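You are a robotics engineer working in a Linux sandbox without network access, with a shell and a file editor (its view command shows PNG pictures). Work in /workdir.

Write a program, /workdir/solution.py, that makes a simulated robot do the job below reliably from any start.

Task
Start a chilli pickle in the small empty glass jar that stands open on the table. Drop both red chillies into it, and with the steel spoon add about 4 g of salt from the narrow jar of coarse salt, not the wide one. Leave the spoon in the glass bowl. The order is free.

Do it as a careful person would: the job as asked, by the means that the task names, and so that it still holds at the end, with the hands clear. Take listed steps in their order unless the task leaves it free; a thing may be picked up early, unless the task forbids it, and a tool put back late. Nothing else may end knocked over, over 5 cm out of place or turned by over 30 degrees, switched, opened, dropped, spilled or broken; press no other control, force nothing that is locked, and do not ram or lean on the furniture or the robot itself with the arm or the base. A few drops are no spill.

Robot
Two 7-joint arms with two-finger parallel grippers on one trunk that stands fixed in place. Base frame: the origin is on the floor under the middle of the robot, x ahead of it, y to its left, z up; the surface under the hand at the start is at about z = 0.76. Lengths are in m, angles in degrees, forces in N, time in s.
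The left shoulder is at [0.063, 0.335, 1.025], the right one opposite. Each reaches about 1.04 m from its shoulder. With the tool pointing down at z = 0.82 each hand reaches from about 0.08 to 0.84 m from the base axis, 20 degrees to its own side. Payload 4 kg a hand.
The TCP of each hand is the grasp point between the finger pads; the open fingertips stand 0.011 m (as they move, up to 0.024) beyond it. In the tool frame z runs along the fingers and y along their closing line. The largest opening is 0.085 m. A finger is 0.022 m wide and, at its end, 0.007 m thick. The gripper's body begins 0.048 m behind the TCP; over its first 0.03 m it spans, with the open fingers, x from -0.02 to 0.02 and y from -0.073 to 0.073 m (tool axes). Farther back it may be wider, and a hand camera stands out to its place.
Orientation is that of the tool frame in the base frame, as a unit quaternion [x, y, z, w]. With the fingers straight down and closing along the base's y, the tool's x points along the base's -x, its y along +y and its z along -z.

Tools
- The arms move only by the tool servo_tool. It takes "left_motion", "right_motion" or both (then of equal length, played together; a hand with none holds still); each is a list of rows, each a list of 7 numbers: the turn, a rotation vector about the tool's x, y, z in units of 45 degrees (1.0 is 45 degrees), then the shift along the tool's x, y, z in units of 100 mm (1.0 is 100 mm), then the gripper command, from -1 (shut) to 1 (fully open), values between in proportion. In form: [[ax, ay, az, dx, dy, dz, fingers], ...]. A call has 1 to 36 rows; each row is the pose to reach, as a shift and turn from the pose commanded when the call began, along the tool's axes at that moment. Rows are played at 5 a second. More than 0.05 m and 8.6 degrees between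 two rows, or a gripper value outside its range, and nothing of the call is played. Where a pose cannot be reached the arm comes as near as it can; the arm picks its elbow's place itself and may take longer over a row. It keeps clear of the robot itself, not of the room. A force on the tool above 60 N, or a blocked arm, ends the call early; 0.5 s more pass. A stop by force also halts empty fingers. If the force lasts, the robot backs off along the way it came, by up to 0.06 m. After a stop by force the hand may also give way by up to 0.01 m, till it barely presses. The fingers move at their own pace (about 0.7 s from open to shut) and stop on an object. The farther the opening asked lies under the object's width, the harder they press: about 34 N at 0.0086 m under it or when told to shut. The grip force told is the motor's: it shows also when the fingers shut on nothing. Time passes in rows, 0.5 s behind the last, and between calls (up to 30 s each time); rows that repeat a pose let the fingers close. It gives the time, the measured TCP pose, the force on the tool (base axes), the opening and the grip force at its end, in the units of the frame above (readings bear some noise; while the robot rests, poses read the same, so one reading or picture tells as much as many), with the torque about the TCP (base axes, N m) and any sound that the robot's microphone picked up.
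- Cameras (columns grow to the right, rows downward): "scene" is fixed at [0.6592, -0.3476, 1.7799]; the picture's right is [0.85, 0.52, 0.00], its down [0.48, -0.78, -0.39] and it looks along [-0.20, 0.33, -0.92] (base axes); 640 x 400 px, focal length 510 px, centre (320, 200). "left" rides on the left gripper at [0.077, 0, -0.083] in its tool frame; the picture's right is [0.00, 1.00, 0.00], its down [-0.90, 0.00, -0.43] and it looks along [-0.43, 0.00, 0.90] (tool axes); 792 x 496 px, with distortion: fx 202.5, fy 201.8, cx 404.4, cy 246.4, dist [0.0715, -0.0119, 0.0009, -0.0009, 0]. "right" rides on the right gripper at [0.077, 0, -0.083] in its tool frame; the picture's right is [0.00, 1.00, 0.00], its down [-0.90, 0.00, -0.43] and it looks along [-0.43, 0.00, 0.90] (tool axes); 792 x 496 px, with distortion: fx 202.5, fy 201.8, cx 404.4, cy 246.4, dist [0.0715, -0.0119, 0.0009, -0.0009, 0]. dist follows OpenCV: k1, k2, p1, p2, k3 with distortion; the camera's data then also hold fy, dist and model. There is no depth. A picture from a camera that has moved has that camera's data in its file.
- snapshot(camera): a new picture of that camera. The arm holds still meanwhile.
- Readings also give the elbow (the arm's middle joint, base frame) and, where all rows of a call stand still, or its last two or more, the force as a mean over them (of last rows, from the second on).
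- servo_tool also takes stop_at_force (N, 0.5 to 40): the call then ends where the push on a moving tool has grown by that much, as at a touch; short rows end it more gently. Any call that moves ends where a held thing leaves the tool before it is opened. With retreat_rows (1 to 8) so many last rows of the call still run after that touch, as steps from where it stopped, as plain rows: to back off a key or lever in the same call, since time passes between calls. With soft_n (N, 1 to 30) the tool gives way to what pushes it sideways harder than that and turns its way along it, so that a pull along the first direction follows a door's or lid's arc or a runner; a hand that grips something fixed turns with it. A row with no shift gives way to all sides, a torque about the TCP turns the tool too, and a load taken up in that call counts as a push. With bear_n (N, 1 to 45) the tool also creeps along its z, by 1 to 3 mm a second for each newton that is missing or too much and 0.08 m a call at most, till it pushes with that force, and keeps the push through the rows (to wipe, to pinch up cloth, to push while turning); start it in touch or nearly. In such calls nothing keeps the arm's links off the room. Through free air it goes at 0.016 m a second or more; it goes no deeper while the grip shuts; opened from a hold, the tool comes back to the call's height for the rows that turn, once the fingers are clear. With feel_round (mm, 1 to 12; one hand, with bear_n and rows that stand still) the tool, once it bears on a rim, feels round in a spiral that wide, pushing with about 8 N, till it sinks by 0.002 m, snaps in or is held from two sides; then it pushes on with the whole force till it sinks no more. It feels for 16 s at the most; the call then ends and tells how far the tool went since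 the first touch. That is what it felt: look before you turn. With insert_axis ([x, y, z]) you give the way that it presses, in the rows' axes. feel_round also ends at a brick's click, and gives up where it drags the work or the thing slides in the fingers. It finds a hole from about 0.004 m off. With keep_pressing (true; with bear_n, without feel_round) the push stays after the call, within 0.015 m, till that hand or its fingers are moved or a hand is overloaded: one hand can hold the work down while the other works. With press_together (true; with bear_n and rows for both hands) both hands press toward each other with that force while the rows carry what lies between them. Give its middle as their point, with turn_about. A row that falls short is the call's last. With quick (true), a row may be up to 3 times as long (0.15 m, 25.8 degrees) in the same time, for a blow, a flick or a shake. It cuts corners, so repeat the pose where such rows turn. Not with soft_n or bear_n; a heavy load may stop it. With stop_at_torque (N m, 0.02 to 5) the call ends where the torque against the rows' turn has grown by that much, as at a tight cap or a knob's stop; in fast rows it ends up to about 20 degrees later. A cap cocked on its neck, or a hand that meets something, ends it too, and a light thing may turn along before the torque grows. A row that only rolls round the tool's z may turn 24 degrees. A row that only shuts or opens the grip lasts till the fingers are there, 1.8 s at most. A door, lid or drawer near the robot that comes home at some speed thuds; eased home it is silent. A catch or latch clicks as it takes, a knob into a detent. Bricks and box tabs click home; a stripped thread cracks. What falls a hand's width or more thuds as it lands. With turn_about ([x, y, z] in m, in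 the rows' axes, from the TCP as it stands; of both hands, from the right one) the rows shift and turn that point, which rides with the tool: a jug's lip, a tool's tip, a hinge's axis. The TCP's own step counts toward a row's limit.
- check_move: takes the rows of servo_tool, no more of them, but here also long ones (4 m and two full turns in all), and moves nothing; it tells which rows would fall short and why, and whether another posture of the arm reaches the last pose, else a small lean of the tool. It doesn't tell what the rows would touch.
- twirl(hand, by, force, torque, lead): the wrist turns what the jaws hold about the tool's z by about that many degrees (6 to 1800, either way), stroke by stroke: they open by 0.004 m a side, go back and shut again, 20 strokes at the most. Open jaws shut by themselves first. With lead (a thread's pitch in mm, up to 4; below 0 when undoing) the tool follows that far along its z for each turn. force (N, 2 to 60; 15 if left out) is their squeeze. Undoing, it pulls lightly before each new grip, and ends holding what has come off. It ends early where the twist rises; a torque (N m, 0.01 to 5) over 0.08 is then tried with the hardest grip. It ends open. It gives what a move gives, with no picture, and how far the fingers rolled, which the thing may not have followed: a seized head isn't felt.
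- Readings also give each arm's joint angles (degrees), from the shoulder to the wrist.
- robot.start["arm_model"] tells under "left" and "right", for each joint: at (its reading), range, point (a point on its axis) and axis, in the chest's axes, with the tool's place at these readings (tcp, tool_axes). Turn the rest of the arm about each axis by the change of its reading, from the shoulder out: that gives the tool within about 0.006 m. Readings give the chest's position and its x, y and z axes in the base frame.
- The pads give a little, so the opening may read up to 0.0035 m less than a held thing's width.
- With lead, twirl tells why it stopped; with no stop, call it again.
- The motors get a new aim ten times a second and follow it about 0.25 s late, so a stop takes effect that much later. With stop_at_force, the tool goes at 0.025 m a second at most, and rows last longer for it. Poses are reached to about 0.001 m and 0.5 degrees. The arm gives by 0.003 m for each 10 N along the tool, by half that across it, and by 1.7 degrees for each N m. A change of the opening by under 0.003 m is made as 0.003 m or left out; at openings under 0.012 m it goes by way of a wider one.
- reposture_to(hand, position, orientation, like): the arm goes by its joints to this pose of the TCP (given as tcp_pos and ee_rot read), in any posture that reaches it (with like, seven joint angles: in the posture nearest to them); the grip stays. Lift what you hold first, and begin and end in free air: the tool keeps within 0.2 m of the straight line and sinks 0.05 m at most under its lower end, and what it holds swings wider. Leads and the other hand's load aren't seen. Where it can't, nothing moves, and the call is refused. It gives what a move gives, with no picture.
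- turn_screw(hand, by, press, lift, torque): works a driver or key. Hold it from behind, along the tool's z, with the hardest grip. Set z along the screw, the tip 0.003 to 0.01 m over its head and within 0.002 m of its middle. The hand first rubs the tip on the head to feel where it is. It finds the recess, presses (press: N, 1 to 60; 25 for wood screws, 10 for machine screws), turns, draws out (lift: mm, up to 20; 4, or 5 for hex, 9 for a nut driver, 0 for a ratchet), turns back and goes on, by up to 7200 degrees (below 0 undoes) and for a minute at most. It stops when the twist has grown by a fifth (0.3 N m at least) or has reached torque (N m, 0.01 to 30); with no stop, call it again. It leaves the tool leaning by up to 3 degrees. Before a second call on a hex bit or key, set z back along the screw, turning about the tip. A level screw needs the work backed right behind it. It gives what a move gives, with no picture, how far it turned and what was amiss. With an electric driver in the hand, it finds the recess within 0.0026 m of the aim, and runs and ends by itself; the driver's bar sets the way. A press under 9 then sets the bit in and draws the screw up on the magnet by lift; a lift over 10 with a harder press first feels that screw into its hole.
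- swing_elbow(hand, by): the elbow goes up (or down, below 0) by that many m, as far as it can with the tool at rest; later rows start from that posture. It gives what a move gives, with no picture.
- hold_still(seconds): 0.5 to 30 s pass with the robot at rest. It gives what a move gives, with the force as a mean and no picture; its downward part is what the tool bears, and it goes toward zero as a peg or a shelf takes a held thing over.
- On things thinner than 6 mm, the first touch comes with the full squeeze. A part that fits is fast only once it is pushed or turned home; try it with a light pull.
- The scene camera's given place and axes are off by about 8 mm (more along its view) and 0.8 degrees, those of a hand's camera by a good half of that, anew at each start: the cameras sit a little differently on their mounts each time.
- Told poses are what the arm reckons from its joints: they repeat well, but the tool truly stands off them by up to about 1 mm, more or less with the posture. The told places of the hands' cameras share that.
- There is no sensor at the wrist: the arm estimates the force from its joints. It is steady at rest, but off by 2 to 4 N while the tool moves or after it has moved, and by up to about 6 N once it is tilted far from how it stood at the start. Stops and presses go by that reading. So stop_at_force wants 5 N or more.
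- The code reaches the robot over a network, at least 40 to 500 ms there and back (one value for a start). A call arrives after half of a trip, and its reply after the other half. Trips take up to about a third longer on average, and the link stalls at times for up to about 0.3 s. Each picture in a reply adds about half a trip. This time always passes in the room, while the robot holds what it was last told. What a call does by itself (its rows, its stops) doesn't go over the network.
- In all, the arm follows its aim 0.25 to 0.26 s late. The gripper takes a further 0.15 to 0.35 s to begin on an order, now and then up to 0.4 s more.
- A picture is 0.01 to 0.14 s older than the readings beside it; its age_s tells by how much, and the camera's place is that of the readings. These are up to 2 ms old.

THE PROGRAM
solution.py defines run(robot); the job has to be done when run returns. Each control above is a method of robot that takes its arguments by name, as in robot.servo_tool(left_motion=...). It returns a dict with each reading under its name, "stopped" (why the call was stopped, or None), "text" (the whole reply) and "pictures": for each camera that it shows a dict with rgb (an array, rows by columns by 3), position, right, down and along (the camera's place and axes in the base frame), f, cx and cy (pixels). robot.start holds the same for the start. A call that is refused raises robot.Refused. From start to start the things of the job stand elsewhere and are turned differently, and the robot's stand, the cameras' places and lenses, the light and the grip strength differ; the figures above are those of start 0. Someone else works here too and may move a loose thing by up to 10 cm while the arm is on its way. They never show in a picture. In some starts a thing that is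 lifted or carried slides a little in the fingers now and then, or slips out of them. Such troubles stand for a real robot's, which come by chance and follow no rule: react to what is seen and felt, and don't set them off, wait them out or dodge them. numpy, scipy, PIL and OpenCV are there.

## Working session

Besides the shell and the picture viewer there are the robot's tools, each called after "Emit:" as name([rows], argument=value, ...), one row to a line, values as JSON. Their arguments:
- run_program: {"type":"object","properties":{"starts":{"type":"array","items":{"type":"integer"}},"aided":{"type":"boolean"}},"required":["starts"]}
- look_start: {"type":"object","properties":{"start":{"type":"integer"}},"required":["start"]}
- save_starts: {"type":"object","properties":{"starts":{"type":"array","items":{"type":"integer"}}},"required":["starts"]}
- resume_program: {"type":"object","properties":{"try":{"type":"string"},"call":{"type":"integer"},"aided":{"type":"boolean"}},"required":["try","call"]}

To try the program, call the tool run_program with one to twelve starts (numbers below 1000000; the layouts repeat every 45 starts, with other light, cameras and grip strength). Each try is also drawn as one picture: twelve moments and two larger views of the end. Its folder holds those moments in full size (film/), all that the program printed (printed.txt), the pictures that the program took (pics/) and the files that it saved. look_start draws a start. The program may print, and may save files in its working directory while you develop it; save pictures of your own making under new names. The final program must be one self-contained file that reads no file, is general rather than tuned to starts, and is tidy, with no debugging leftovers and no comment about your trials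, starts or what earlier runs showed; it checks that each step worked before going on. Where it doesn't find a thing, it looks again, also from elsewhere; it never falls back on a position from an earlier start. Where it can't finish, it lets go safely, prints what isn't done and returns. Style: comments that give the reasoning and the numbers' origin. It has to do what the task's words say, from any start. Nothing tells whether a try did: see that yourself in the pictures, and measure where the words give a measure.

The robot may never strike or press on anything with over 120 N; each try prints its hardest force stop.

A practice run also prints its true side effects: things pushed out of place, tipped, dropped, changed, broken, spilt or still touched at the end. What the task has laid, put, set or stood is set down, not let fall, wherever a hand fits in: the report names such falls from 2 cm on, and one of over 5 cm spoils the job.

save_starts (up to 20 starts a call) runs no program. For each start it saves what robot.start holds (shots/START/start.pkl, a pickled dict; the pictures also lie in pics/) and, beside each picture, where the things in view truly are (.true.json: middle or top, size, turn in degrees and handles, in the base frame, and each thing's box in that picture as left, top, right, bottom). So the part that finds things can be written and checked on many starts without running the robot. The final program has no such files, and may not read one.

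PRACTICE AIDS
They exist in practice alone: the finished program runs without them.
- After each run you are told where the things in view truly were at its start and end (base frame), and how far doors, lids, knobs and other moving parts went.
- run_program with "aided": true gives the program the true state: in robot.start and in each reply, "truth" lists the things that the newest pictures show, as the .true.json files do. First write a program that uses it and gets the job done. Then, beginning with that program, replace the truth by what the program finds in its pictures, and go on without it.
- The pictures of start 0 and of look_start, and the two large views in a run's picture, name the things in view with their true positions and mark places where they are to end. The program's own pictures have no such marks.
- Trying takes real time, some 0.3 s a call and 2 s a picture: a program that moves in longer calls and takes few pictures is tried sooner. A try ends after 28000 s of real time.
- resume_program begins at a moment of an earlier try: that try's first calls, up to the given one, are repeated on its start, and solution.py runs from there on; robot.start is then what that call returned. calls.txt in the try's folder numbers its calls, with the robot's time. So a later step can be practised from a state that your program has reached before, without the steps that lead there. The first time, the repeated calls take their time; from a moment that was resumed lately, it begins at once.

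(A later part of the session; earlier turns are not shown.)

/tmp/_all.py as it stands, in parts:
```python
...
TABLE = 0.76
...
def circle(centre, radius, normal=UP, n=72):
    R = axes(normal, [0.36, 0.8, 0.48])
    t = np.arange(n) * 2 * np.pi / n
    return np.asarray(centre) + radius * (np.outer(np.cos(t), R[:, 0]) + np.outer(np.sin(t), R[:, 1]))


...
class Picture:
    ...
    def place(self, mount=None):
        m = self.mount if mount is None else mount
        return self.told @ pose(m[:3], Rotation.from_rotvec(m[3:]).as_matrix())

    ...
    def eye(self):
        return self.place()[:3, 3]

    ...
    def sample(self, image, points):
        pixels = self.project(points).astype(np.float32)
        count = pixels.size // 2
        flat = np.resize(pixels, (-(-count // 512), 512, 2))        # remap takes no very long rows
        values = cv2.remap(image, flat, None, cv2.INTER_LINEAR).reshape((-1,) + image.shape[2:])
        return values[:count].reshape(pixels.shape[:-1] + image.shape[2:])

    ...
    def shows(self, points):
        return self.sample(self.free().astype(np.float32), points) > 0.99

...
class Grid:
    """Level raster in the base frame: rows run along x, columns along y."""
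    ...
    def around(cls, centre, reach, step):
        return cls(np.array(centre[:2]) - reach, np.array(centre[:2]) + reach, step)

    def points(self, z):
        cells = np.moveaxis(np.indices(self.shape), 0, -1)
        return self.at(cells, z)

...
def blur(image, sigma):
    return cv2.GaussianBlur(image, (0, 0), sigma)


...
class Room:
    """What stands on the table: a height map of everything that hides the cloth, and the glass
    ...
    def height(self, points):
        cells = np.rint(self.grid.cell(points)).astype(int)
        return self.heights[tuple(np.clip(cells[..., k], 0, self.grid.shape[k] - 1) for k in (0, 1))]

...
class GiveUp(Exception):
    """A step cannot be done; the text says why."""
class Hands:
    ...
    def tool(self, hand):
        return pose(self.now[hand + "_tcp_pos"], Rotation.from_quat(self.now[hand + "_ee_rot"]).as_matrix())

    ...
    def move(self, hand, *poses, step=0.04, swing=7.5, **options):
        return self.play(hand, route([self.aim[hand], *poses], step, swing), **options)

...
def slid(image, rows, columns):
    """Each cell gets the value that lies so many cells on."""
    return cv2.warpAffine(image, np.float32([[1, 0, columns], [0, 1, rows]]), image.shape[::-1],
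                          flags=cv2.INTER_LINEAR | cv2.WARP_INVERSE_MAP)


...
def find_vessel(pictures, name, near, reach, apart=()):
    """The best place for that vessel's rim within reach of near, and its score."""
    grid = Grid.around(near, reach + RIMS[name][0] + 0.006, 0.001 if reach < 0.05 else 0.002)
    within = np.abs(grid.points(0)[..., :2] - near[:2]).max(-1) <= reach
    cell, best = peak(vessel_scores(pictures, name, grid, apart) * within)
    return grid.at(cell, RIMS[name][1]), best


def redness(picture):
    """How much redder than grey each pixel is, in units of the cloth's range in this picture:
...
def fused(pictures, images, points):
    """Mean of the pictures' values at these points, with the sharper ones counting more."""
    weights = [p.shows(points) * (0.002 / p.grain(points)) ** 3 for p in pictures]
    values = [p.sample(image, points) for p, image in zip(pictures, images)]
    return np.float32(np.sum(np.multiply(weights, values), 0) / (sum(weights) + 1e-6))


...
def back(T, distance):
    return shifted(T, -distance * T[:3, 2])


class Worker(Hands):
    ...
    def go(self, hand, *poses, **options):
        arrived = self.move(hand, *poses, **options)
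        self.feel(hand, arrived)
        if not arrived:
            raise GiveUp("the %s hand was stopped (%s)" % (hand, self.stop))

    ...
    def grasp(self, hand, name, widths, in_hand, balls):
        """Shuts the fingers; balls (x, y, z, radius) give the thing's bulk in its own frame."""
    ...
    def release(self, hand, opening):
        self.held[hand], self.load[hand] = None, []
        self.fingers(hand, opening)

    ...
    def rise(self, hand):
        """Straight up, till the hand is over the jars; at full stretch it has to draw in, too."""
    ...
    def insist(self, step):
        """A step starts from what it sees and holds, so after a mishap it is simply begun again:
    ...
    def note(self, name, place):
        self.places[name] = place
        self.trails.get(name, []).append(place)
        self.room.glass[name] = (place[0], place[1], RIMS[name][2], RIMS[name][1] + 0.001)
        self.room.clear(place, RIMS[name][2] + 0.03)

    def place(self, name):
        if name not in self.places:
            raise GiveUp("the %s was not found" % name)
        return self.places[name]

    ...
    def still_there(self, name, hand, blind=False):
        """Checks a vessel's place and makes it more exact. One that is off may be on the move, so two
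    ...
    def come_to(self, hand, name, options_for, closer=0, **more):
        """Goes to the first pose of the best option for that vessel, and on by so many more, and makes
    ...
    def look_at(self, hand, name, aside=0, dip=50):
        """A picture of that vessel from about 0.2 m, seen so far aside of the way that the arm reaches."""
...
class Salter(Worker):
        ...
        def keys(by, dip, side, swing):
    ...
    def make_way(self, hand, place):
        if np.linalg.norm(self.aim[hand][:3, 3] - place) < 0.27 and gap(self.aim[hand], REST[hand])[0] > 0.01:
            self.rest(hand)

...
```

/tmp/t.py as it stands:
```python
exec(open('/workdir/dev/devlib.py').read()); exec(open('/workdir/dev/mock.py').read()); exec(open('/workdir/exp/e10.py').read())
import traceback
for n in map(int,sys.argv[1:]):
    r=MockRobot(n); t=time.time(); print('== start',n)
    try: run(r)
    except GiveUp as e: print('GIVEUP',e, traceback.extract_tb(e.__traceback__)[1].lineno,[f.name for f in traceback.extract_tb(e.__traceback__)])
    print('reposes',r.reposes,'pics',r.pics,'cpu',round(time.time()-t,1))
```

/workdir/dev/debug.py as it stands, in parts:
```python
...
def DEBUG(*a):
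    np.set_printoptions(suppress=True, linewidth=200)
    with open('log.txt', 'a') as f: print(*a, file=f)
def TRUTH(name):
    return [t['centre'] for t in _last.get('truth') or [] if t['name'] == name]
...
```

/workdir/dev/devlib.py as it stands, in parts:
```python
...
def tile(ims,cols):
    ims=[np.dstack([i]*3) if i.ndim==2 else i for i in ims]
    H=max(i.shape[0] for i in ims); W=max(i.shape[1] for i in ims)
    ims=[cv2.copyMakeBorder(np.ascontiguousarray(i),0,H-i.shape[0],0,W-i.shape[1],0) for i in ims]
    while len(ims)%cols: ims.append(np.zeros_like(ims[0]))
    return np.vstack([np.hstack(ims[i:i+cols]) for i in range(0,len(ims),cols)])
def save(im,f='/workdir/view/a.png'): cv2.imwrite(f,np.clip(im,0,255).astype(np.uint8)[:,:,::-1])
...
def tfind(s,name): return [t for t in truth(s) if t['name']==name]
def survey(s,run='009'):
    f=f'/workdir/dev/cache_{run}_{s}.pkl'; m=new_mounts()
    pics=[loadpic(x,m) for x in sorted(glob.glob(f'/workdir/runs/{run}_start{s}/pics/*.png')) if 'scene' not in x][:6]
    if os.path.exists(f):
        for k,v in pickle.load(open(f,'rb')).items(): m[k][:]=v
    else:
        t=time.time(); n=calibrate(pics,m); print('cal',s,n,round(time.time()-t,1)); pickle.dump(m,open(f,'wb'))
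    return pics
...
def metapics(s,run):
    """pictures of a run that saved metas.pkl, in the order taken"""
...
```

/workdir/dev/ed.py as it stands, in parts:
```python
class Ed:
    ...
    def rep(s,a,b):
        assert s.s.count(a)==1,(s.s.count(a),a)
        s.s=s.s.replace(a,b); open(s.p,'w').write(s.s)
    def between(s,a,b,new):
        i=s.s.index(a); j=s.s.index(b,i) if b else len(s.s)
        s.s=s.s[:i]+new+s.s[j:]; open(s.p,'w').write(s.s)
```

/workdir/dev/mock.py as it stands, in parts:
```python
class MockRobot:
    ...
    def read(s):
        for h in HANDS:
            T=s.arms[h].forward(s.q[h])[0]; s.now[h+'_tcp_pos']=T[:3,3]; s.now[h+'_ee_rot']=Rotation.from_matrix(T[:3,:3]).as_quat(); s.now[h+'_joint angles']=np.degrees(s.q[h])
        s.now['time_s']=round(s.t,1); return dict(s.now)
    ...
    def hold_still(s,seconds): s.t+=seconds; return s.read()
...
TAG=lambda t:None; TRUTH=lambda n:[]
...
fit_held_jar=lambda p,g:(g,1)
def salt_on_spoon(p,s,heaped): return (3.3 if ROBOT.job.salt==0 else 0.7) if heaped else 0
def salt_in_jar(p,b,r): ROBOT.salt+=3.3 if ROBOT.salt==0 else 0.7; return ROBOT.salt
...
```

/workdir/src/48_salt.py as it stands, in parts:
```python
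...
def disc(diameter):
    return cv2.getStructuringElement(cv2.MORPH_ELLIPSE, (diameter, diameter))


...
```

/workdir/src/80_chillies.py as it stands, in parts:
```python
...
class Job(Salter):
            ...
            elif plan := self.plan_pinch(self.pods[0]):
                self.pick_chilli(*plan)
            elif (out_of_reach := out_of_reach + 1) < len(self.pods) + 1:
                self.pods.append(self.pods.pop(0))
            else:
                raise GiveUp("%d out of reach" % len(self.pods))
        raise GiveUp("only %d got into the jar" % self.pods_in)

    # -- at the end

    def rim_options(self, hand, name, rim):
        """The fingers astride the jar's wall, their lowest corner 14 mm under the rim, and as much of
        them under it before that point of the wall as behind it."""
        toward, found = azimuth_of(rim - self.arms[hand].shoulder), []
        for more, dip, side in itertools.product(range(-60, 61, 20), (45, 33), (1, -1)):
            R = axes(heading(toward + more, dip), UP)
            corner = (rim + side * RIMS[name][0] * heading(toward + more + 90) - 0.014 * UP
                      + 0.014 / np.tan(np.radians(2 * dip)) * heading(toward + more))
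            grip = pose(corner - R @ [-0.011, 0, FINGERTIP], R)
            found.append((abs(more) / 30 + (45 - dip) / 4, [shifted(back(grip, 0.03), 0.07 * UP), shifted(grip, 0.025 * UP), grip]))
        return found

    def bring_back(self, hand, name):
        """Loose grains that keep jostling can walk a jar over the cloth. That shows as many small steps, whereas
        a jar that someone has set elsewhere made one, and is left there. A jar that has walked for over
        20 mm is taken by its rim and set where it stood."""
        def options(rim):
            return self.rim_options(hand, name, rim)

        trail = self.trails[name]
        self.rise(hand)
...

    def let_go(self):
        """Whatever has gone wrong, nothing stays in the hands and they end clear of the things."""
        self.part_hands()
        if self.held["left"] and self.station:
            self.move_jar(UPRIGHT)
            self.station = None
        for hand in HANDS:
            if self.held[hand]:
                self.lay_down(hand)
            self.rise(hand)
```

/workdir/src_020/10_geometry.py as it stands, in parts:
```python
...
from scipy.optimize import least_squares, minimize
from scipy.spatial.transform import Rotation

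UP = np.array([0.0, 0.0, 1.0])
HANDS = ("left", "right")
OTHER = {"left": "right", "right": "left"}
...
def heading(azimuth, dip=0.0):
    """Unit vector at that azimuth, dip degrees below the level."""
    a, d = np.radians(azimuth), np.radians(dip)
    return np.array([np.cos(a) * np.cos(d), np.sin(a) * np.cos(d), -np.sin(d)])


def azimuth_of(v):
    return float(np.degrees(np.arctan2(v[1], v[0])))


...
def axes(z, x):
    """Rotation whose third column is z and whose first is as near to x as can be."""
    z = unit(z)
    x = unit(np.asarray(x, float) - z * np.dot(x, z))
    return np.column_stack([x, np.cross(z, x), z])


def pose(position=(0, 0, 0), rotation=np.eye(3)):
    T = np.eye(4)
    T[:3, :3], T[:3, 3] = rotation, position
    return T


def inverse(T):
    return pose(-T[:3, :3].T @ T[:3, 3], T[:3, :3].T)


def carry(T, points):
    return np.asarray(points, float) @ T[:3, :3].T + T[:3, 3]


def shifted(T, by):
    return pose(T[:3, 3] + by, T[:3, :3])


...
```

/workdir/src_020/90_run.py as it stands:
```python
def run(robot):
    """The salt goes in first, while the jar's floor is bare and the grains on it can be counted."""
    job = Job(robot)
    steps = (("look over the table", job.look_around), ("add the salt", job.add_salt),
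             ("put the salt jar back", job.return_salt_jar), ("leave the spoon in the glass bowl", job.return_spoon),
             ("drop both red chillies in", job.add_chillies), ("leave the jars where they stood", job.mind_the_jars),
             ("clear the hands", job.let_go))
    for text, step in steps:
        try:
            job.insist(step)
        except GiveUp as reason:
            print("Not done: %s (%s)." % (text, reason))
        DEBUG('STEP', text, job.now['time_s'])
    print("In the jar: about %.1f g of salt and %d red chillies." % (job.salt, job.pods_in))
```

```bash
cd /workdir && cat > /tmp/det2.py <<'EOF'
exec(open('/workdir/dev/devlib.py').read())
known=np.array([(666,163),(723,247),(619,258),(603,310),(624,297),(828,410),(710,428),(595,425),(633,460),(597,474),(495,472),(499,508),(503,533),(640,578),(430,195),(410,270),(458,266)],float)
known=np.column_stack([(known[:,1]-400)/2000+0.3,(known[:,0]-600)/2000-0.2])
res={}
for a in '021:29 021:4 021:6 021:47 020:23 021:21 021:28 021:0 020:24 020:27'.split():
    r,s=a.split(':'); s=int(s); P=metapics(s,r); c0=np.array(tfind(s%45,'candle')[0]['centre'])[:2]
    p=[p for p in P if p.tag=='count'][0]
    c=find_vessel([p],'empty jar',p.m['places']['empty jar'],0.04)[0]
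    g=Grid.around(c,0.12,0.0005); pts=g.points(TABLE+0.001)
    at=p.eye+(pts-p.eye)*(p.eye[2]-c[2])/(p.eye[2]-TABLE); rr=np.linalg.norm((at-c)[...,:2],axis=-1)
    ok=(cv2.erode(np.uint8(p.shows(pts)),np.ones((19,19)))>0)&((rr<0.027)|(rr>0.039))
    for name,chan,off,sig,rad in [('log',slice(1,3),20,.0005,.0035),('log80',slice(1,3),80,.0005,.0035),('lin',slice(1,3),None,.0005,.0035),('lin3',slice(1,3),None,.0005,.003),('lin4',slice(1,3),None,.0005,.0045),('linrgb',slice(0,3),None,.0005,.0035),('lins',slice(1,3),None,.0008,.0035),('lins0',slice(1,3),None,.0002,.0035)]:
        v=blur(p.sample(p.rgb[...,chan].astype(np.float32).mean(2),pts),sig/g.step)
        v=np.log(v+off) if off else v/np.percentile(v[ok],90)
        R=rad/g.step
        sc=(v-np.max([slid(v,R*cc,R*ss) for cc,ss,_ in circle((0,0,0),1,n=24)],0))*ok
        for cell in np.argwhere((sc==ndimage.maximum_filter(sc,13))&(sc>0.05)):
            xy=g.at(cell,0)[:2]-c0; true=np.linalg.norm(known-xy,axis=1).min()<0.006
            res.setdefault(name,[]).append((true,round(float(sc[tuple(cell)]),2),a,round(1000*np.linalg.norm(g.at(cell,0)[:2]-c[:2]))))
for name,L in res.items():
    print(name,'true',sorted([x[1] for x in L if x[0]])[:16]); print('   false',[x[1:] for x in sorted([x for x in L if not x[0]],key=lambda x:-x[1])[:14]])
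EOF
python3 /tmp/det2.py
```

```text
log true [0.07, 0.07, 0.1, 0.11, 0.13, 0.18, 0.19, 0.23, 0.26, 0.26, 0.29, 0.29, 0.3, 0.32, 0.32, 0.33]
   false [(0.46, '020:24', 111), (0.45, '021:21', 110), (0.43, '021:21', 92), (0.42, '020:24', 121), (0.41, '021:21', 102), (0.36, '021:21', 119), (0.36, '021:0', 124), (0.31, '021:6', 145), (0.29, '021:6', 119), (0.29, '020:23', 82), (0.28, '021:6', 167), (0.28, '021:21', 107), (0.28, '021:21', 111), (0.28, '021:21', 112)]
log80 true [0.07, 0.07, 0.1, 0.12, 0.13, 0.17, 0.18, 0.19, 0.2, 0.2, 0.22, 0.22, 0.22, 0.24, 0.25, 0.25]
   false [(0.24, '021:0', 124), (0.24, '020:24', 111), (0.22, '021:21', 110), (0.22, '020:24', 121), (0.21, '021:21', 92), (0.2, '021:6', 145), (0.2, '021:6', 119), (0.2, '021:6', 167), (0.2, '021:21', 102), (0.18, '021:21', 112), (0.17, '021:29', 41), (0.17, '021:6', 81), (0.17, '021:21', 81), (0.17, '021:21', 119)]
lin true [0.06, 0.06, 0.08, 0.11, 0.19, 0.2, 0.22, 0.25, 0.27, 0.28, 0.34, 0.35, 0.35, 0.37, 0.38, 0.38]
   false [(0.36, '021:0', 124), (0.33, '021:6', 167), (0.32, '021:6', 119), (0.32, '021:21', 112), (0.31, '021:21', 81), (0.31, '020:24', 111), (0.31, '020:27', 105), (0.29, '021:6', 145), (0.29, '021:6', 118), (0.29, '021:21', 110), (0.29, '020:24', 37), (0.29, '020:24', 100), (0.28, '020:23', 88), (0.28, '021:21', 92)]
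lin3 true [0.06, 0.08, 0.09, 0.18, 0.18, 0.19, 0.25, 0.28, 0.28, 0.33, 0.35, 0.35, 0.37, 0.38, 0.38, 0.41]
   false [(0.36, '020:24', 111), (0.33, '021:21', 92), (0.33, '021:0', 124), (0.32, '021:21', 102), (0.32, '020:24', 121), (0.29, '021:21', 81), (0.29, '020:24', 100), (0.28, '021:21', 110), (0.28, '021:0', 73), (0.28, '020:24', 37), (0.27, '021:6', 118), (0.27, '020:23', 88), (0.27, '021:21', 111), (0.26, '020:24', 113)]
lin4 true [0.05, 0.07, 0.08, 0.14, 0.2, 0.21, 0.22, 0.23, 0.24, 0.26, 0.27, 0.28, 0.33, 0.34, 0.36, 0.38]
   false [(0.39, '020:27', 104), (0.37, '021:6', 119), (0.37, '021:6', 167), (0.36, '021:21', 112), (0.36, '021:21', 123), (0.36, '020:27', 151), (0.35, '021:0', 124), (0.34, '021:21', 81), (0.32, '020:24', 93), (0.31, '021:21', 119), (0.31, '021:28', 140), (0.31, '021:28', 104), (0.3, '021:6', 145), (0.3, '021:47', 125)]
linrgb true [0.06, 0.07, 0.09, 0.15, 0.18, 0.19, 0.21, 0.21, 0.22, 0.29, 0.3, 0.31, 0.34, 0.34, 0.35, 0.36]
   false [(0.33, '020:24', 111), (0.3, '021:6', 167), (0.3, '021:0', 124), (0.29, '021:21', 92), (0.29, '021:21', 101), (0.28, '021:6', 119), (0.28, '021:21', 111), (0.28, '020:27', 105), (0.27, '021:6', 145), (0.27, '021:21', 81), (0.27, '021:21', 110), (0.27, '020:24', 100), (0.26, '021:28', 141), (0.26, '020:24', 37)]
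lins true [0.05, 0.05, 0.11, 0.13, 0.14, 0.15, 0.16, 0.18, 0.19, 0.22, 0.24, 0.26, 0.27, 0.27, 0.29, 0.29]
   false [(0.28, '021:6', 167), (0.28, '021:21', 111), (0.28, '021:0', 124), (0.27, '021:6', 119), (0.27, '021:21', 81), (0.26, '021:6', 118), (0.26, '020:23', 88), (0.26, '020:24', 97), (0.25, '021:6', 145), (0.24, '021:47', 124), (0.23, '021:47', 121), (0.23, '021:21', 110), (0.23, '021:28', 141), (0.23, '021:28', 103)]
lins0 true [0.06, 0.07, 0.08, 0.11, 0.14, 0.24, 0.24, 0.25, 0.3, 0.39, 0.41, 0.41, 0.42, 0.43, 0.45, 0.47]
   false [(0.43, '021:0', 124), (0.42, '020:24', 110), (0.38, '020:24', 37), (0.37, '021:6', 167), (0.35, '021:6', 119), (0.35, '021:21', 81), (0.35, '020:24', 100), (0.34, '021:21', 110), (0.34, '021:21', 112), (0.33, '021:6', 82), (0.32, '021:21', 92), (0.31, '021:6', 145), (0.31, '021:47', 124), (0.31, '021:28', 103)]
```

```bash
cd /workdir && cat > /tmp/cl.py <<'EOF'
exec(open('/workdir/dev/devlib.py').read())
ims=[]
for a in sys.argv[1:]:
    r,s=a.split(':'); s=int(s)
    P=metapics(s,r); c=P[6].m['places']['empty jar']
    top=[p for p in P if p.tag=='count'][:1]
    R=Room(); R.survey(P[:6]+top)
    g=Grid.around(c,0.16,0.0008); pts=g.points(TABLE)
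    im=np.dstack([fused(P[:6]+top,[p.rgb[...,k].astype(np.float32) for p in P[:6]+top],pts) for k in range(3)]); im=np.clip(im*220/np.percentile(im,98),0,255).astype(np.uint8).copy()
    h=R.height(pts); m=np.uint8(h>TABLE)
    im[(m-cv2.erode(m,np.ones((3,3))))>0]=(0,255,255); im[m>0]=im[m>0]*[0.8,1,1]
    cv2.circle(im,(200,200),int(0.04/0.0008),(0,255,0),1); cv2.circle(im,(200,200),int(0.085/0.0008),(0,255,0),1)
    cv2.putText(im,a,(5,20),0,0.5,(255,255,0),1); ims.append(im)
save(tile(ims,4))
EOF
python3 /tmp/cl.py 021:29 021:4 021:6 021:47 020:23 019:20 019:12 018:13 018:14 018:17 018:19 017:5
```

```text
(no output)
```

View /workdir/view/a.png

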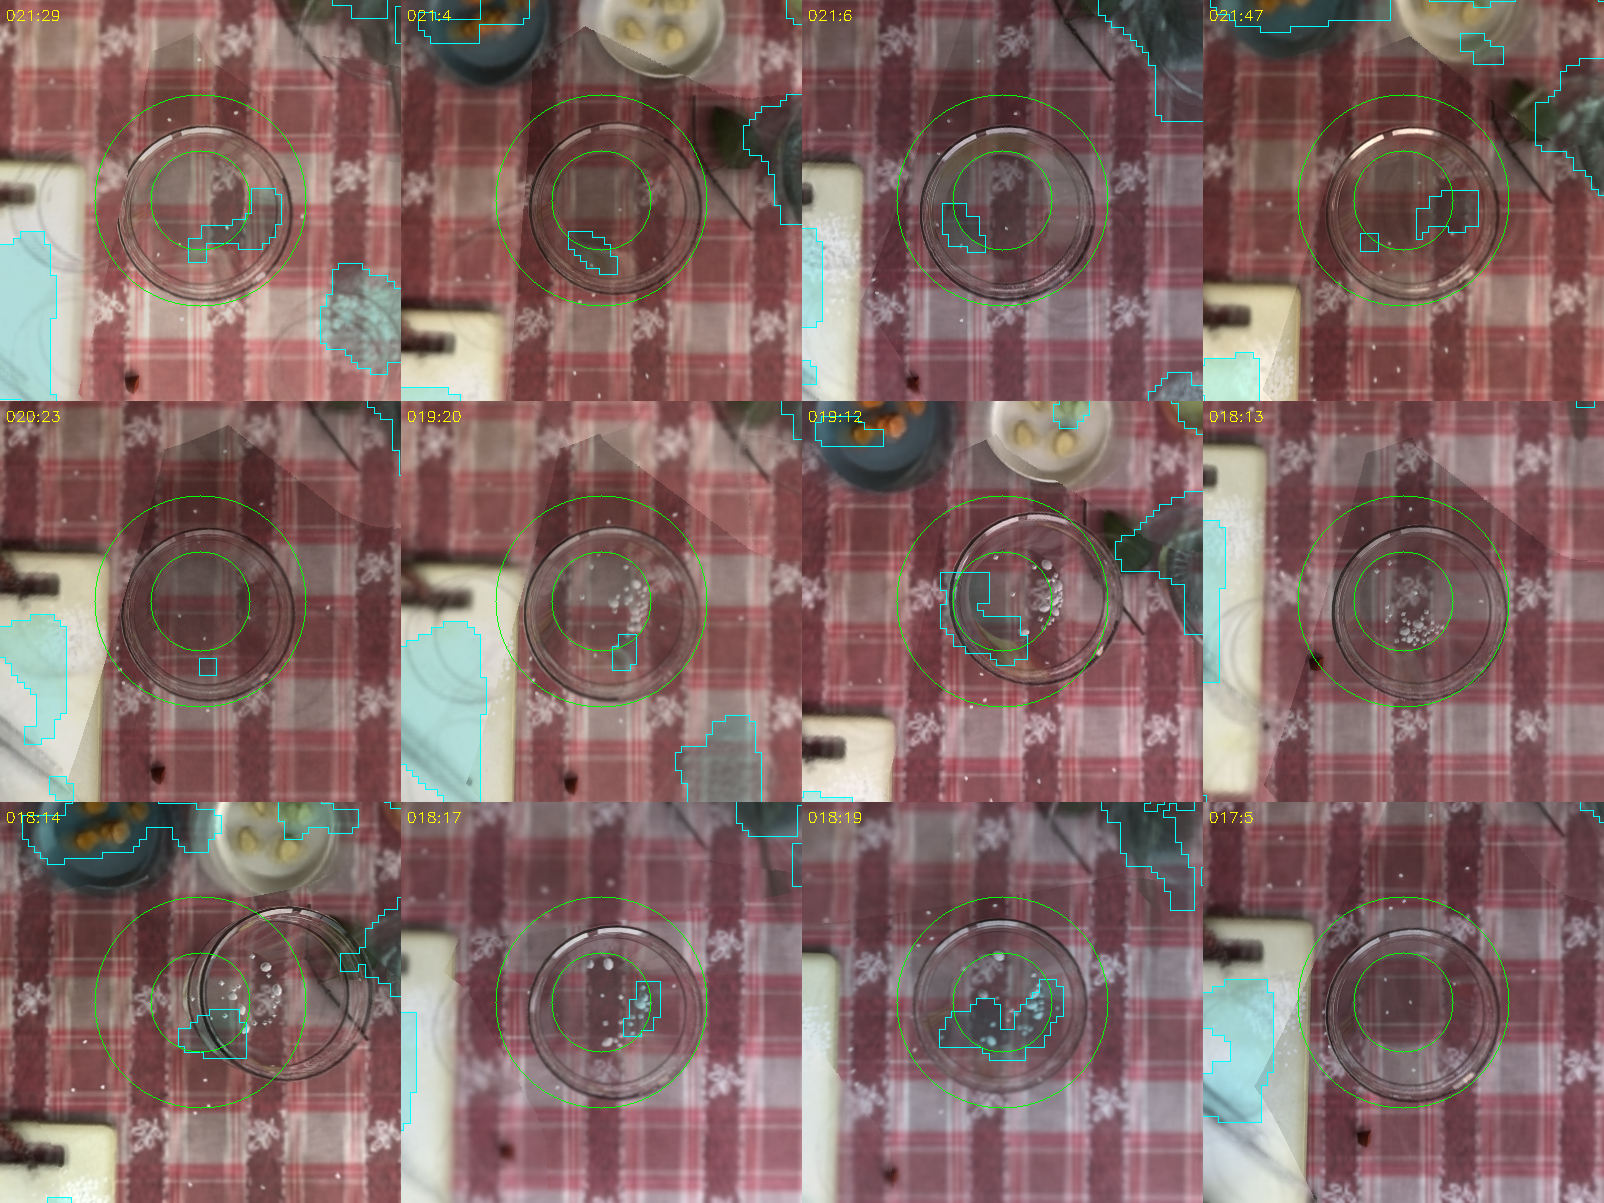

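```bash
cd /workdir && cp -r src src_021 && cat dev/ed.py && cat dev/t.py | head -150 && ls exp
```

```text
class Ed:
    def __init__(s,p): s.p='/workdir/'+p; s.s=open(s.p).read()
    def rep(s,a,b):
        assert s.s.count(a)==1,(s.s.count(a),a)
        s.s=s.s.replace(a,b); open(s.p,'w').write(s.s)
    def between(s,a,b,new):
        i=s.s.index(a); j=s.s.index(b,i) if b else len(s.s)
        s.s=s.s[:i]+new+s.s[j:]; open(s.p,'w').write(s.s)
import sys
exec(open('/workdir/dev/devlib.py').read()); exec(open('/workdir/dev/mock.py').read()); exec(open(sys.argv[1]).read())
import traceback
if os.environ.get('Q'): DEBUG=lambda *a:print(*a) if a[0]=='STEP' and os.environ['Q']=='2' else None
if os.environ.get('V'):
    _p=Hands.play
    def _play(self,hand,path,*a,**k):
        r=_p(self,hand,path,*a,**k); T=self.tool(hand)
        print('     play',hand,len(path),T[:3,3].round(2),round(azimuth_of(T[:3,2])),round(dip_of(T[:3,2])),np.degrees(self.joints(hand)).round().astype(int).tolist(),[f.name for f in traceback.extract_stack()][2:5]); return r
    Hands.play=_play
for n in map(int,sys.argv[2:]):
    r=ROBOT=MockRobot(n); t=time.time(); print('== start',n)
    try: run(r)
    except GiveUp as e: print('GIVEUP',e, traceback.extract_tb(e.__traceback__)[1].lineno,[f.name for f in traceback.extract_tb(e.__traceback__)])
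    print('t',r.t.__round__(),'reposes',r.reposes,'pics',r.pics,'cpu',round(time.time()-t,1))
chilli.py
e10.py
e12.py
forced.py
grip.py
none.py
survey.py
```

```bash
cd /workdir && cat > /tmp/rd.py <<'EOF'
exec(open('/workdir/dev/devlib.py').read())
ims=[]
for a in sys.argv[1:]:
    r,s=a.split(':'); s=int(s)
    P=metapics(s,r); c=P[6].m['places']['empty jar']
    Q=P[:6]+[p for p in P if p.tag=='count'][:1]
    g=Grid.around(c,0.2,0.001); pts=g.points(TABLE)
    im=np.dstack([fused(Q,[p.rgb[...,k].astype(np.float32) for p in Q],pts) for k in range(3)]); im=np.clip(im*220/np.percentile(im,98),0,255).astype(np.uint8).copy()
    red=blur(fused(Q,[redness(p) for p in Q],pts),1.5)
    for th,col in ((-0.1,(255,255,0)),(-0.2,(0,255,255)),(-0.35,(0,0,255))): im[red<th]=col
    im[red>1.5]=(255,0,255)
    cv2.putText(im,a,(5,20),0,0.5,(255,255,0),1); ims.append(im)
save(tile(ims,4))
EOF
python3 /tmp/rd.py 021:29 021:4 021:6 021:47 020:23 021:21 021:28 021:0 021:18 020:24 020:26 017:5
```

```text
(no output)
```

View /workdir/view/a.png

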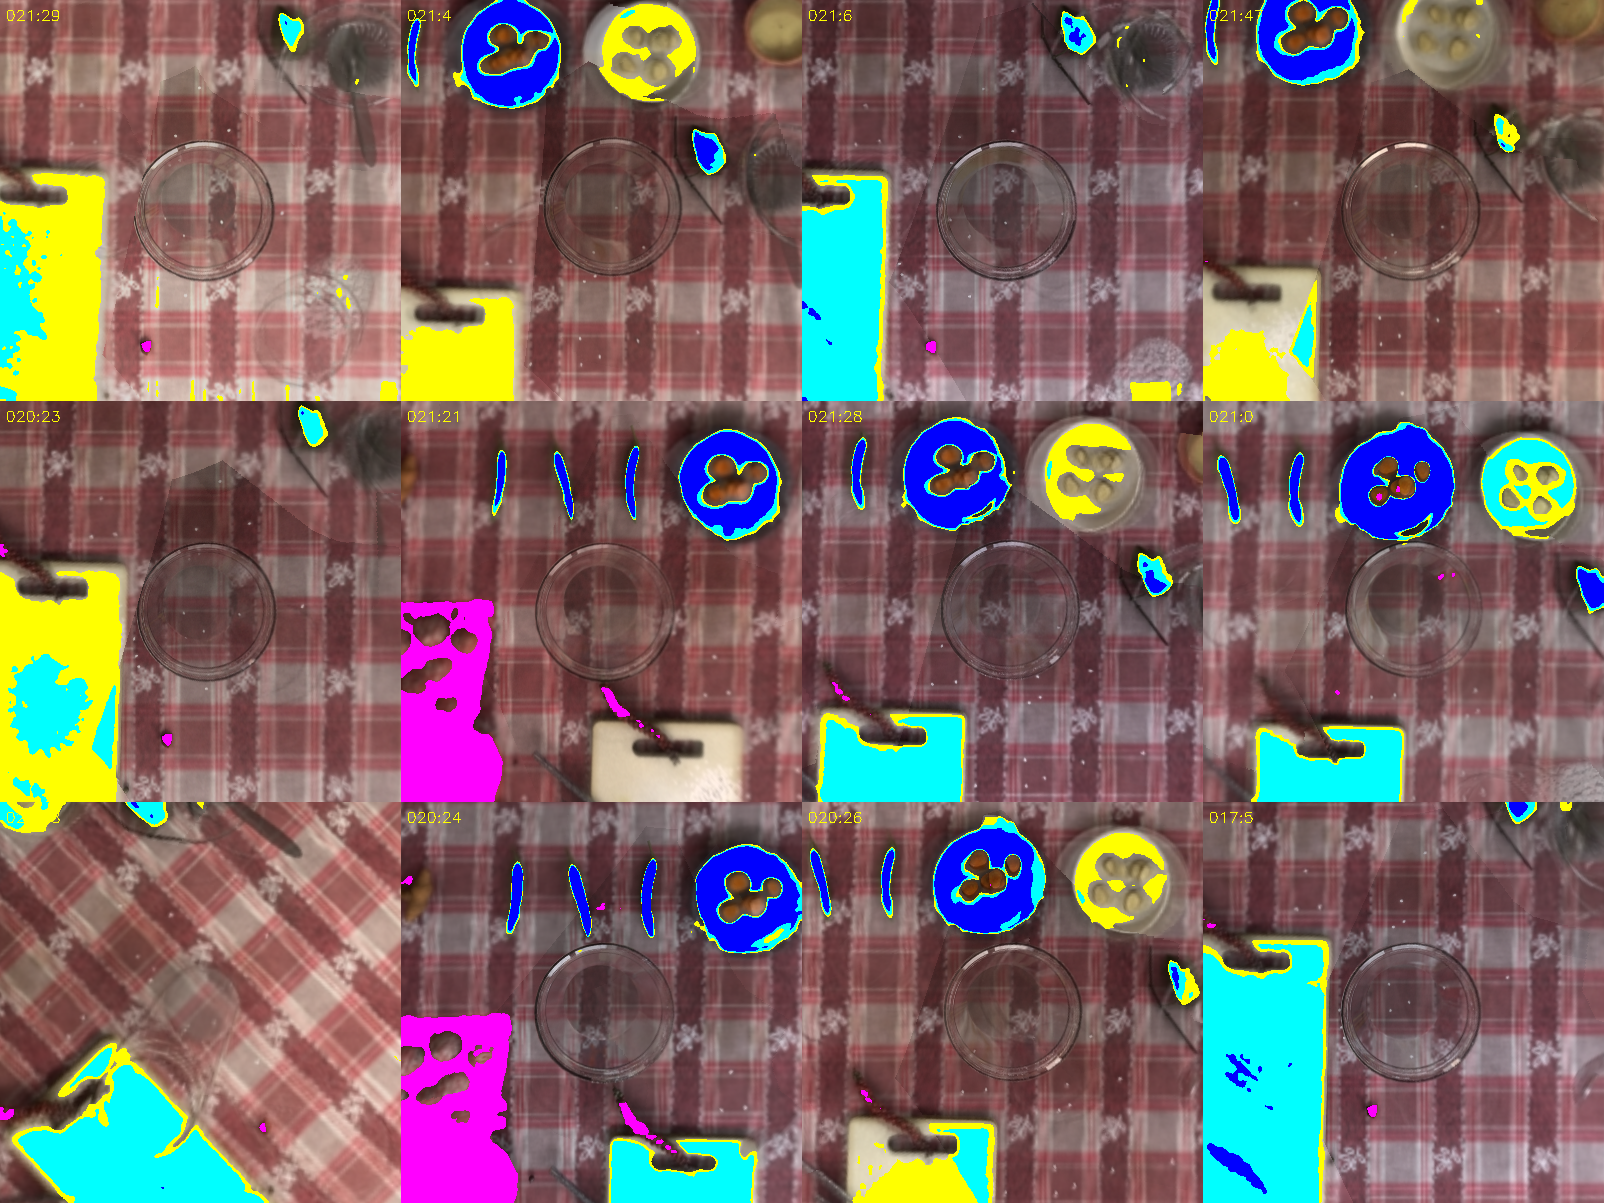

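```bash
cd /workdir && cat > /tmp/e1.py <<'EOF'
exec(open('/workdir/dev/ed.py').read())
e=Ed('src/48_salt.py')
e.rep('''def salt_on_spoon(''','''def litter_round_jar(pictures, rim):
    """What lies on the cloth under and round the jar, from close pictures: the places of stray grains, and
    those of everything bigger. A grain is a dot that is paler than all of the ring 3.5 mm round it, which the
    cloth's threads and stitches hardly are. Glints on the glass differ between the pictures and drop out."""
    grid = Grid.around(rim, 0.17, 0.0005)
    points = grid.points(TABLE + 0.001)
    layers = []
    for p in pictures:
        seen = cv2.erode(np.uint8(p.shows(points)), disc(17)) > 0
        for radius, z in ((0.034, rim[2]), (0.038, rim[2] - 0.02)):         # the rim and the shoulder hide the cloth
            through = p.eye + (points - p.eye) * (p.eye[2] - z) / (p.eye[2] - TABLE)
            seen &= np.abs(np.linalg.norm((through - rim)[..., :2], axis=-1) - radius) > 0.005
        colour = blur(p.sample(p.rgb.astype(np.float32), points), 1)
        pale = np.log(colour[..., 1:].mean(2) + 20)
        dot = pale - np.max([slid(pale, x, y) for x, y, _ in circle((0, 0, 0), 7, n=24)], 0)
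        light = colour[..., 0] / np.median(colour[..., 0][seen])
        layers.append(np.ma.array([cv2.dilate(dot, disc(5)), p.sample(redness(p), points), light], mask=[~seen] * 3))
    dot, red, light = np.float32(np.ma.median(np.ma.stack(layers), 0).filled(0))
    # The cloth has red within 25 mm everywhere; a board or a saucer has none. Herbs are green, twigs dark.
    red = blur(red, 2)
    things = (cv2.morphologyEx(red, cv2.MORPH_CLOSE, disc(101)) < 0.3) | (red < -0.3) | (red > 1.5) | (light < 0.4)
    things &= np.linalg.norm((points - rim)[..., :2], axis=-1) > 0.045
    parts, count = ndimage.label(dot > 0.24)
    cells = np.reshape(ndimage.center_of_mass(parts > 0, parts, range(1, count + 1)), (-1, 2))
    if DEBUG: pictures[0].maps = grid, dot, red, light, things
    return grid.at(cells, rim[2]), grid.at(np.argwhere(things[::4, ::4]) * 4, rim[2])


def salt_on_spoon(''')
e=Ed('src/10_geometry.py')
e.rep('from scipy.spatial.transform','from scipy.spatial import cKDTree\nfrom scipy.spatial.transform')
e=Ed('src/80_chillies.py')
e.between('    # -- at the end','    def rim_options','    # -- keeping the jars in their places\n\n')
e.between('    def bring_back','    def let_go','''    def nearest_hand(self, name):
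        free = [hand for hand in HANDS if not self.held[hand]]
        if not free:
            raise GiveUp("no hand is free")
        hand = min(free, key=lambda h: np.linalg.norm(self.arms[h].shoulder - self.place(name)))
        self.make_way(OTHER[hand], self.places[name])
        self.rise(hand)
        return hand

    def shift_jar(self, hand, name, spot, further=None):
        """Takes a jar by its rim, sets it down on that spot and, if asked, slides it on along the cloth.
        It leaves alone one that is no longer where it was seen."""
        def options(rim):
            ends = [(end - rim) * [1, 1, 0] for end in (spot, further) if end is not None]
            return [(penalty, keys + [shifted(keys[-1], end) for end in ends]) for penalty, keys in self.rim_options(hand, name, rim)]

        planned = self.places[name]
        index, _ = self.come_to(hand, name, options, opening=0.056, skip=(name,))
        rim = self.places[name]
        if name not in self.trails and np.linalg.norm(rim - planned) > 0.01:
            return
        _, over, grip, down, *on = options(rim)[index][1]
        self.go(hand, over, step=0.025)
        if not self.move(hand, grip, step=0.005, stop_at_force=8):
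            raise GiveUp("the fingers came down on the rim of the %s" % name)
        self.grasp(hand, name, (0.0012, 0.012), inverse(grip) @ pose(rim), [])
        try:
            self.go(hand, shifted(grip, 0.008 * UP), shifted(down, 0.008 * UP), step=0.012)
        finally:
            self.move(hand, shifted(self.aim[hand], (grip[2, 3] - self.aim[hand][2, 3]) * UP), step=0.0025, stop_at_force=8)
            DEBUG('   set', self.stop, self.now[hand + '_contact_force'], self.tool(hand)[:3, 3] - grip[:3, 3])
            if self.held[hand] and on:
                TAG('clean'); DEBUG('   truth', (self.picture(OTHER[hand]), self.picture(hand), TRUTH(name))[2])
                self.move(hand, on[0], step=0.005)
                DEBUG('   slid', self.stop, self.now[hand + '_contact_force'], self.now[hand + '_ft_torque'], self.tool(hand)[:3, 3] - grip[:3, 3])
            self.release(hand, 0.056)
            self.note(name, carry(self.tool(hand), self.in_hand[hand][:3, 3]))
        self.go(hand, shifted(back(self.aim[hand], 0.03), 0.09 * UP), step=0.025)

    def look_down_on_jar(self, hand):
        """Four pictures from 0.26 m over the cloth, so that each spot is clear of the rim in some. The open
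        fingers pass 20 mm over the glass; the flatter the hand has to lie, the further back it stays."""
        camera = (inverse(self.pictures[0].tool) @ self.pictures[0].place())[:3, 3]

        def options(rim):
            toward, found = azimuth_of(rim - self.arms[hand].shoulder), []
            for more, (dip, short) in itertools.product(range(-45, 46, 15), ((55, 0), (45, 0.01), (35, 0.04), (25, 0.08))):
                R = axes(heading(toward + more, dip), UP)
                eyes = [[*rim[:2], rim[2] + 0.145] + axes(UP, heading(toward + more)) @ [ahead - short, aside, 0]
                        for ahead, aside in ((-0.06, 0), (-0.01, 0.05), (-0.01, -0.05), (0, 0))]
                found.append((abs(more) / 30 + 100 * short, [pose(eye - R @ camera, R) for eye in eyes]))
            return found

        index, picture = self.come_to(hand, "empty jar", options, opening=0.085)
        pictures = [picture]
        for view in options(self.places["empty jar"])[index][1][1:]:
            self.go(hand, view)
            TAG('down')
            pictures.append(self.picture(hand))
        return pictures

    def clear_footing(self):
        """A jar that stands on a stray grain rides on it from the first jolt on, and creeps far over the cloth.
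        So it is lifted onto the nearest clean spot and slid back from there, which sweeps the grains aside."""
        for _ in range(3):
            hand = self.nearest_hand("empty jar")
            pictures = self.look_down_on_jar(hand)
            rim = self.places["empty jar"]
            grains, things = litter_round_jar(pictures, rim)
            DEBUG('   grains', ((grains - rim)[:, :2] * 1000).round().tolist(), TRUTH('empty jar'))
            if not np.any(np.linalg.norm(grains - rim, axis=1) < 0.039):
                return
            spots = Grid.around(rim, 0.11, 0.002).points(rim[2]).reshape(-1, 3)
            walls = [circle((x, y, rim[2]), radius + 0.015) for name, (x, y, radius, _) in self.room.glass.items() if name != "empty jar"]
            things = cKDTree(np.vstack([things, *walls, rim + UP]))
            room = np.min([things.query(rim + share * (spots - rim))[0] for share in (0.6, 0.8, 1)], 0)
            clean = cKDTree(grains).query(spots)[0]
            cost = np.linalg.norm(spots - rim, axis=1) + 5 * np.maximum(0, 0.046 - clean) + 5 * np.maximum(0, 0.055 - room)
            cost[(clean < 0.042) | (room < 0.045)] = np.inf
            DEBUG('   spot', (spots[np.argmin(cost)] - rim).round(3), cost.min().round(3), clean[np.argmin(cost)].round(3), room[np.argmin(cost)].round(3))
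            if cost.min() == np.inf:
                return
            self.shift_jar(hand, "empty jar", spots[np.argmin(cost)], rim)

    def bring_back(self, name):
        """A jar that has crept shows many small steps, whereas one that someone has set elsewhere made one,
        and is left there. A jar that has crept for over 20 mm is set where it stood."""
        trail, hand = self.trails[name], self.nearest_hand(name)
        self.look_at(hand, name)
        steps = np.linalg.norm(np.diff(trail, axis=0)[:, :2], axis=1)
        DEBUG('   trail', name, (steps * 1000).round(), np.linalg.norm(trail[-1] - trail[0]).round(4), TRUTH(name))
        if np.sum(steps > 0.003) < 2 or np.linalg.norm(trail[-1] - trail[0]) < 0.02:
            return
        self.shift_jar(hand, name, trail[0])
        if not self.still_there(name, hand) or np.linalg.norm(self.places[name] - trail[0]) > 0.03:
            raise GiveUp("the %s does not stay where it is set" % name)

    def mind_the_jars(self):
        for name in ("salt jar", "empty jar"):
            if name in self.trails and name in self.room.glass:
                self.bring_back(name)

''')
e=Ed('src/90_run.py')
e.rep('("add the salt", job.add_salt),\n             ','("stand the pickle jar on clean cloth", job.clear_footing),\n             ("add the salt", job.add_salt), ')
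EOF
python3 /tmp/e1.py && cat > exp/foot.py <<'EOF'
def run(robot):
    job = Job(robot)
    for text, step in (("look", job.look_around), ("footing", job.clear_footing)):
        try:
            job.insist(step)
        except GiveUp as reason:
            print("Not done: %s (%s)." % (text, reason))
        DEBUG('STEP', text, job.now['time_s'])
    for k in range(2):
        job.now = job.robot.hold_still(seconds=3)
        job.picture(job.nearest_hand("empty jar")); DEBUG('   later', TRUTH('empty jar'))
EOF
cat dev/mock.py
```

```text
class MockRobot:
    """kinematics only; pictures come from a survey run, perception is patched by mockjob()"""
    class Refused(Exception): pass
    def __init__(s,n):
        s.start=pickle.load(open(f'/workdir/shots/{n}/start.pkl','rb')); s.now=dict(s.start); s.t=0; s.n=n
        s.arms={h:Arm(s.start,h) for h in HANDS}; s.q={h:np.radians(s.start[h+'_joint angles']) for h in HANDS}
        s.cmd={h:s.arms[h].forward(s.q[h])[0] for h in HANDS}; s.log=[]; s.block={h:0 for h in HANDS}; s.reposes=0; s.pics=0; s.now['stopped']=None
    def read(s):
        for h in HANDS:
            T=s.arms[h].forward(s.q[h])[0]; s.now[h+'_tcp_pos']=T[:3,3]; s.now[h+'_ee_rot']=Rotation.from_matrix(T[:3,:3]).as_quat(); s.now[h+'_joint angles']=np.degrees(s.q[h])
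        s.now['time_s']=round(s.t,1); return dict(s.now)
    def snapshot(s,camera):
        s.t+=.4; s.pics+=1; d=dict(s.start['pictures'][camera]); C=s.arms[camera].forward(s.q[camera])[0]@CAM
        d.update(position=C[:3,3],right=C[:3,0],down=C[:3,1],along=C[:3,2]); return dict(pictures={camera:d},text='')
    def hold_still(s,seconds): s.t+=seconds; return s.read()
    def servo_tool(s,**k):
        for h in HANDS:
            if h+'_motion' in k:
                rows=k[h+'_motion']; assert 1<=len(rows)<=36
                P=[s.cmd[h]@pose(np.array(r[3:6])*.1,Rotation.from_rotvec(np.array(r[:3])*np.pi/4).as_matrix()) for r in rows]
                for A,B in zip([s.cmd[h]]+P,P):
                    d,a=gap(A,B); assert d<=0.05 and a<=8.6,(d,a)
                qs,e=s.arms[h].follow(s.q[h][None],[route([s.cmd[h]]+P,0.02,4)]); s.q[h]=qs[0,-1]; s.cmd[h]=P[-1]
                if e.max()>0.003: print('   MOCK short',h,e.max(),np.degrees(s.q[h]).round()); s.cmd[h]=s.arms[h].forward(s.q[h])[0]
                s.now[h+'_gripper_width']=max(s.block[h],(rows[-1][6]+1)*0.0425); s.t+=len(rows)*.2+.9
        return s.read()
    def reposture_to(s,hand,position,orientation,like):
        T=pose(position,Rotation.from_quat(orientation).as_matrix()); q=s.arms[hand].approach(np.radians(like)[None],T[None],10)[0][0]
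        s.t+=1+np.degrees(abs(q-s.q[hand]).max())/20; s.q[hand]=q; s.cmd[hand]=T; s.reposes+=1; return s.read()
def _swing(s,hand,by):
    u=s.arms[hand].upright([s.cmd[hand]]); s.q[hand]=u[0 if s.q[hand][5]>0 else 1]; s.t+=3; return s.read()
MockRobot.swing_elbow=_swing
def _survey(self):
    n=self.robot.n; ROBOT.job=self
    self.look_from(VIEWS)
    real=glob.glob(f'/workdir/dev/cache_*_{n}.pkl')
    self.room.heights[:]=TABLE; P=self.room.grid.points(0)[...,:2]; T=truth(n)
    for t in T:
        if t['name'] not in RIMS and t['name'] not in('spoon','chilli') and t['foot_top_z'][1]>0.775 and max(t['size'][:2])<0.3:
            m=np.linalg.norm(P-t['centre'][:2],axis=-1)<min(t['size'][:2])/2+0.01; self.room.heights[m]=np.maximum(self.room.heights[m],min(0.885,t['foot_top_z'][1]+0.015))
    b=tfind(n,'glass bowl')[0]; R=turn(UP,b['yaw']+90); bc=np.array(b['centre'])
    for off,r,top in(((.192,.287),.068,.885),((-.148,.007),.045,.82),((-.098,.247),.08,.80),((.07,.27),.04,.83)):
        self.room.heights[np.linalg.norm(P-(bc+R@[*off,0])[:2],axis=-1)<r]=top
    if real: self.room.survey(survey(n,sorted(real)[-1].split('_')[-2]))
    for name in RIMS: self.note(name,np.array([*tfind(n,name)[0]['centre'][:2],RIMS[name][1]]))
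    self.robot.spoon=leaning(self.places['glass bowl'],np.array([[b['yaw']+90+6.7,6.5,.0585,0]]))[0]
    self.room.cloth=self.room.heights==TABLE
    self.robot.pods=[pose([*t['centre'][:2],TABLE+POD_RADIUS],axes(UP,heading(t['yaw']+90))) for t in tfind(n,'chilli')[:2]]
    self.robot.salt=0
def _grasp(self,hand,name,widths,in_hand,balls):
    self.robot.block[hand]=sum(widths)/2; _g(self,hand,name,widths,in_hand,balls)
    if name=='chilli':
        P=self.robot.pods; P.pop(int(np.argmin([gap(p,self.tool(hand))[0] for p in P])))
def _release(self,hand,opening):
    T=self.tool(hand)@self.in_hand[hand]
    if self.held[hand]=='spoon': self.robot.spoon=T
    if self.held[hand]=='chilli' and T[2,3]<0.8: self.robot.pods.append(T)
    self.robot.block[hand]=0; _r(self,hand,opening)
_g,_r=Job.grasp,Job.release
Job.survey=_survey; Job.grasp=_grasp; Job.release=_release
Job.still_there=lambda s,n,h,b=0:s.view(h)
TAG=lambda t:None; TRUTH=lambda n:[]
fit_held_spoon=lambda *a,**k:(None,0)
find_leaning_spoon=lambda p,b:(ROBOT.spoon,1)
find_chillies=lambda p,g:[x.copy() for x in ROBOT.pods if np.all((g.cell(x[:3,3])>0)&(g.cell(x[:3,3])<g.shape))]
find_vessel=lambda p,n,near,*a:(np.array([*near[:2],RIMS[n][1]]),1)
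fit_held_jar=lambda p,g:(g,1)
def salt_on_spoon(p,s,heaped): return (3.3 if ROBOT.job.salt==0 else 0.7) if heaped else 0
def salt_in_jar(p,b,r): ROBOT.salt+=3.3 if ROBOT.salt==0 else 0.7; return ROBOT.salt
def red_in_jar(p,r): ROBOT.red=getattr(ROBOT,'red',0)+0.0003; return ROBOT.red
if os.environ.get('T'):
    RNG=np.random.default_rng(int(os.environ['T']))
    def _there(s,name,hand,b=0):
        R=s.robot; R.true=getattr(R,'true',None) or dict(s.places); p=s.view(hand)
        if name in s.room.glass and RNG.random()<0.08:
            for _ in range(30):
                new=R.true[name]+RNG.uniform(0.03,0.1)*heading(RNG.uniform(0,360)); r=RIMS[name][2]+0.012
                if s.room.height(circle(new,r,n=16)).max()<=TABLE and all(np.linalg.norm((new-o)[:2])>r+RIMS[k][2] for k,o in R.true.items() if k!=name and k in s.room.glass):
                    print('  MOVED',name,(new-R.true[name]).round(3),[f.name for f in traceback.extract_stack()][-5:-1])
                    if name=='glass bowl' and s.held['right']!='spoon': R.spoon=shifted(R.spoon,new-R.true[name])
                    R.true[name]=new; return None
        return p if np.linalg.norm((s.places[name]-R.true[name])[:2])<0.012 else None
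    Job.still_there=_there
    vessel_scores=lambda p,n,g,*a:np.exp(-np.sum((g.points(0)-ROBOT.true[n])[...,:2]**2,-1)/0.003**2)
    _servo=MockRobot.servo_tool
    def _slip(s,**k):
        r=_servo(s,**k)
        for h in HANDS:
            if h+'_motion' in k and s.block[h] and len(k[h+'_motion'])>2 and s.cmd[h][2,3]<0.96 and getattr(s,'fresh',0)>0:
                s.fresh-=1
                if RNG.random()<0.25:
                    print('  SLIPS',h,JOB.held[h]); s.block[h]=0; r[h+'_gripper_width']=s.now[h+'_gripper_width']=0.0
                    if JOB.held[h]=='chilli': s.pods.append(s.lastpod)
        return r
    MockRobot.servo_tool=_slip
    def _grasp2(self,hand,name,widths,in_hand,balls):
        global JOB; JOB=self; _grasp(self,hand,name,widths,in_hand,balls); self.robot.fresh=1; self.robot.lastpod=self.tool(hand)@in_hand
    Job.grasp=_grasp2
    def _release2(self,hand,opening):
        if self.robot.block[hand]==0: _r(self,hand,opening)
        else:
            if self.held[hand]=='salt jar' and hasattr(self.robot,'true'): self.robot.true['salt jar']=(self.tool(hand)@self.in_hand[hand])[:3,3]
            _release(self,hand,opening)
    Job.release=_release2
    def fit_held_spoon(p,t,g):
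        if RNG.random()<0.2: g=swung(shifted(g,[0,0,0.006]),np.array([0,0,.01]),[0,1,0],RNG.normal()*5)
        return g,1
    fit_held_jar=lambda p,g:(g,1 if RNG.random()>0.1 else 0.1)
```

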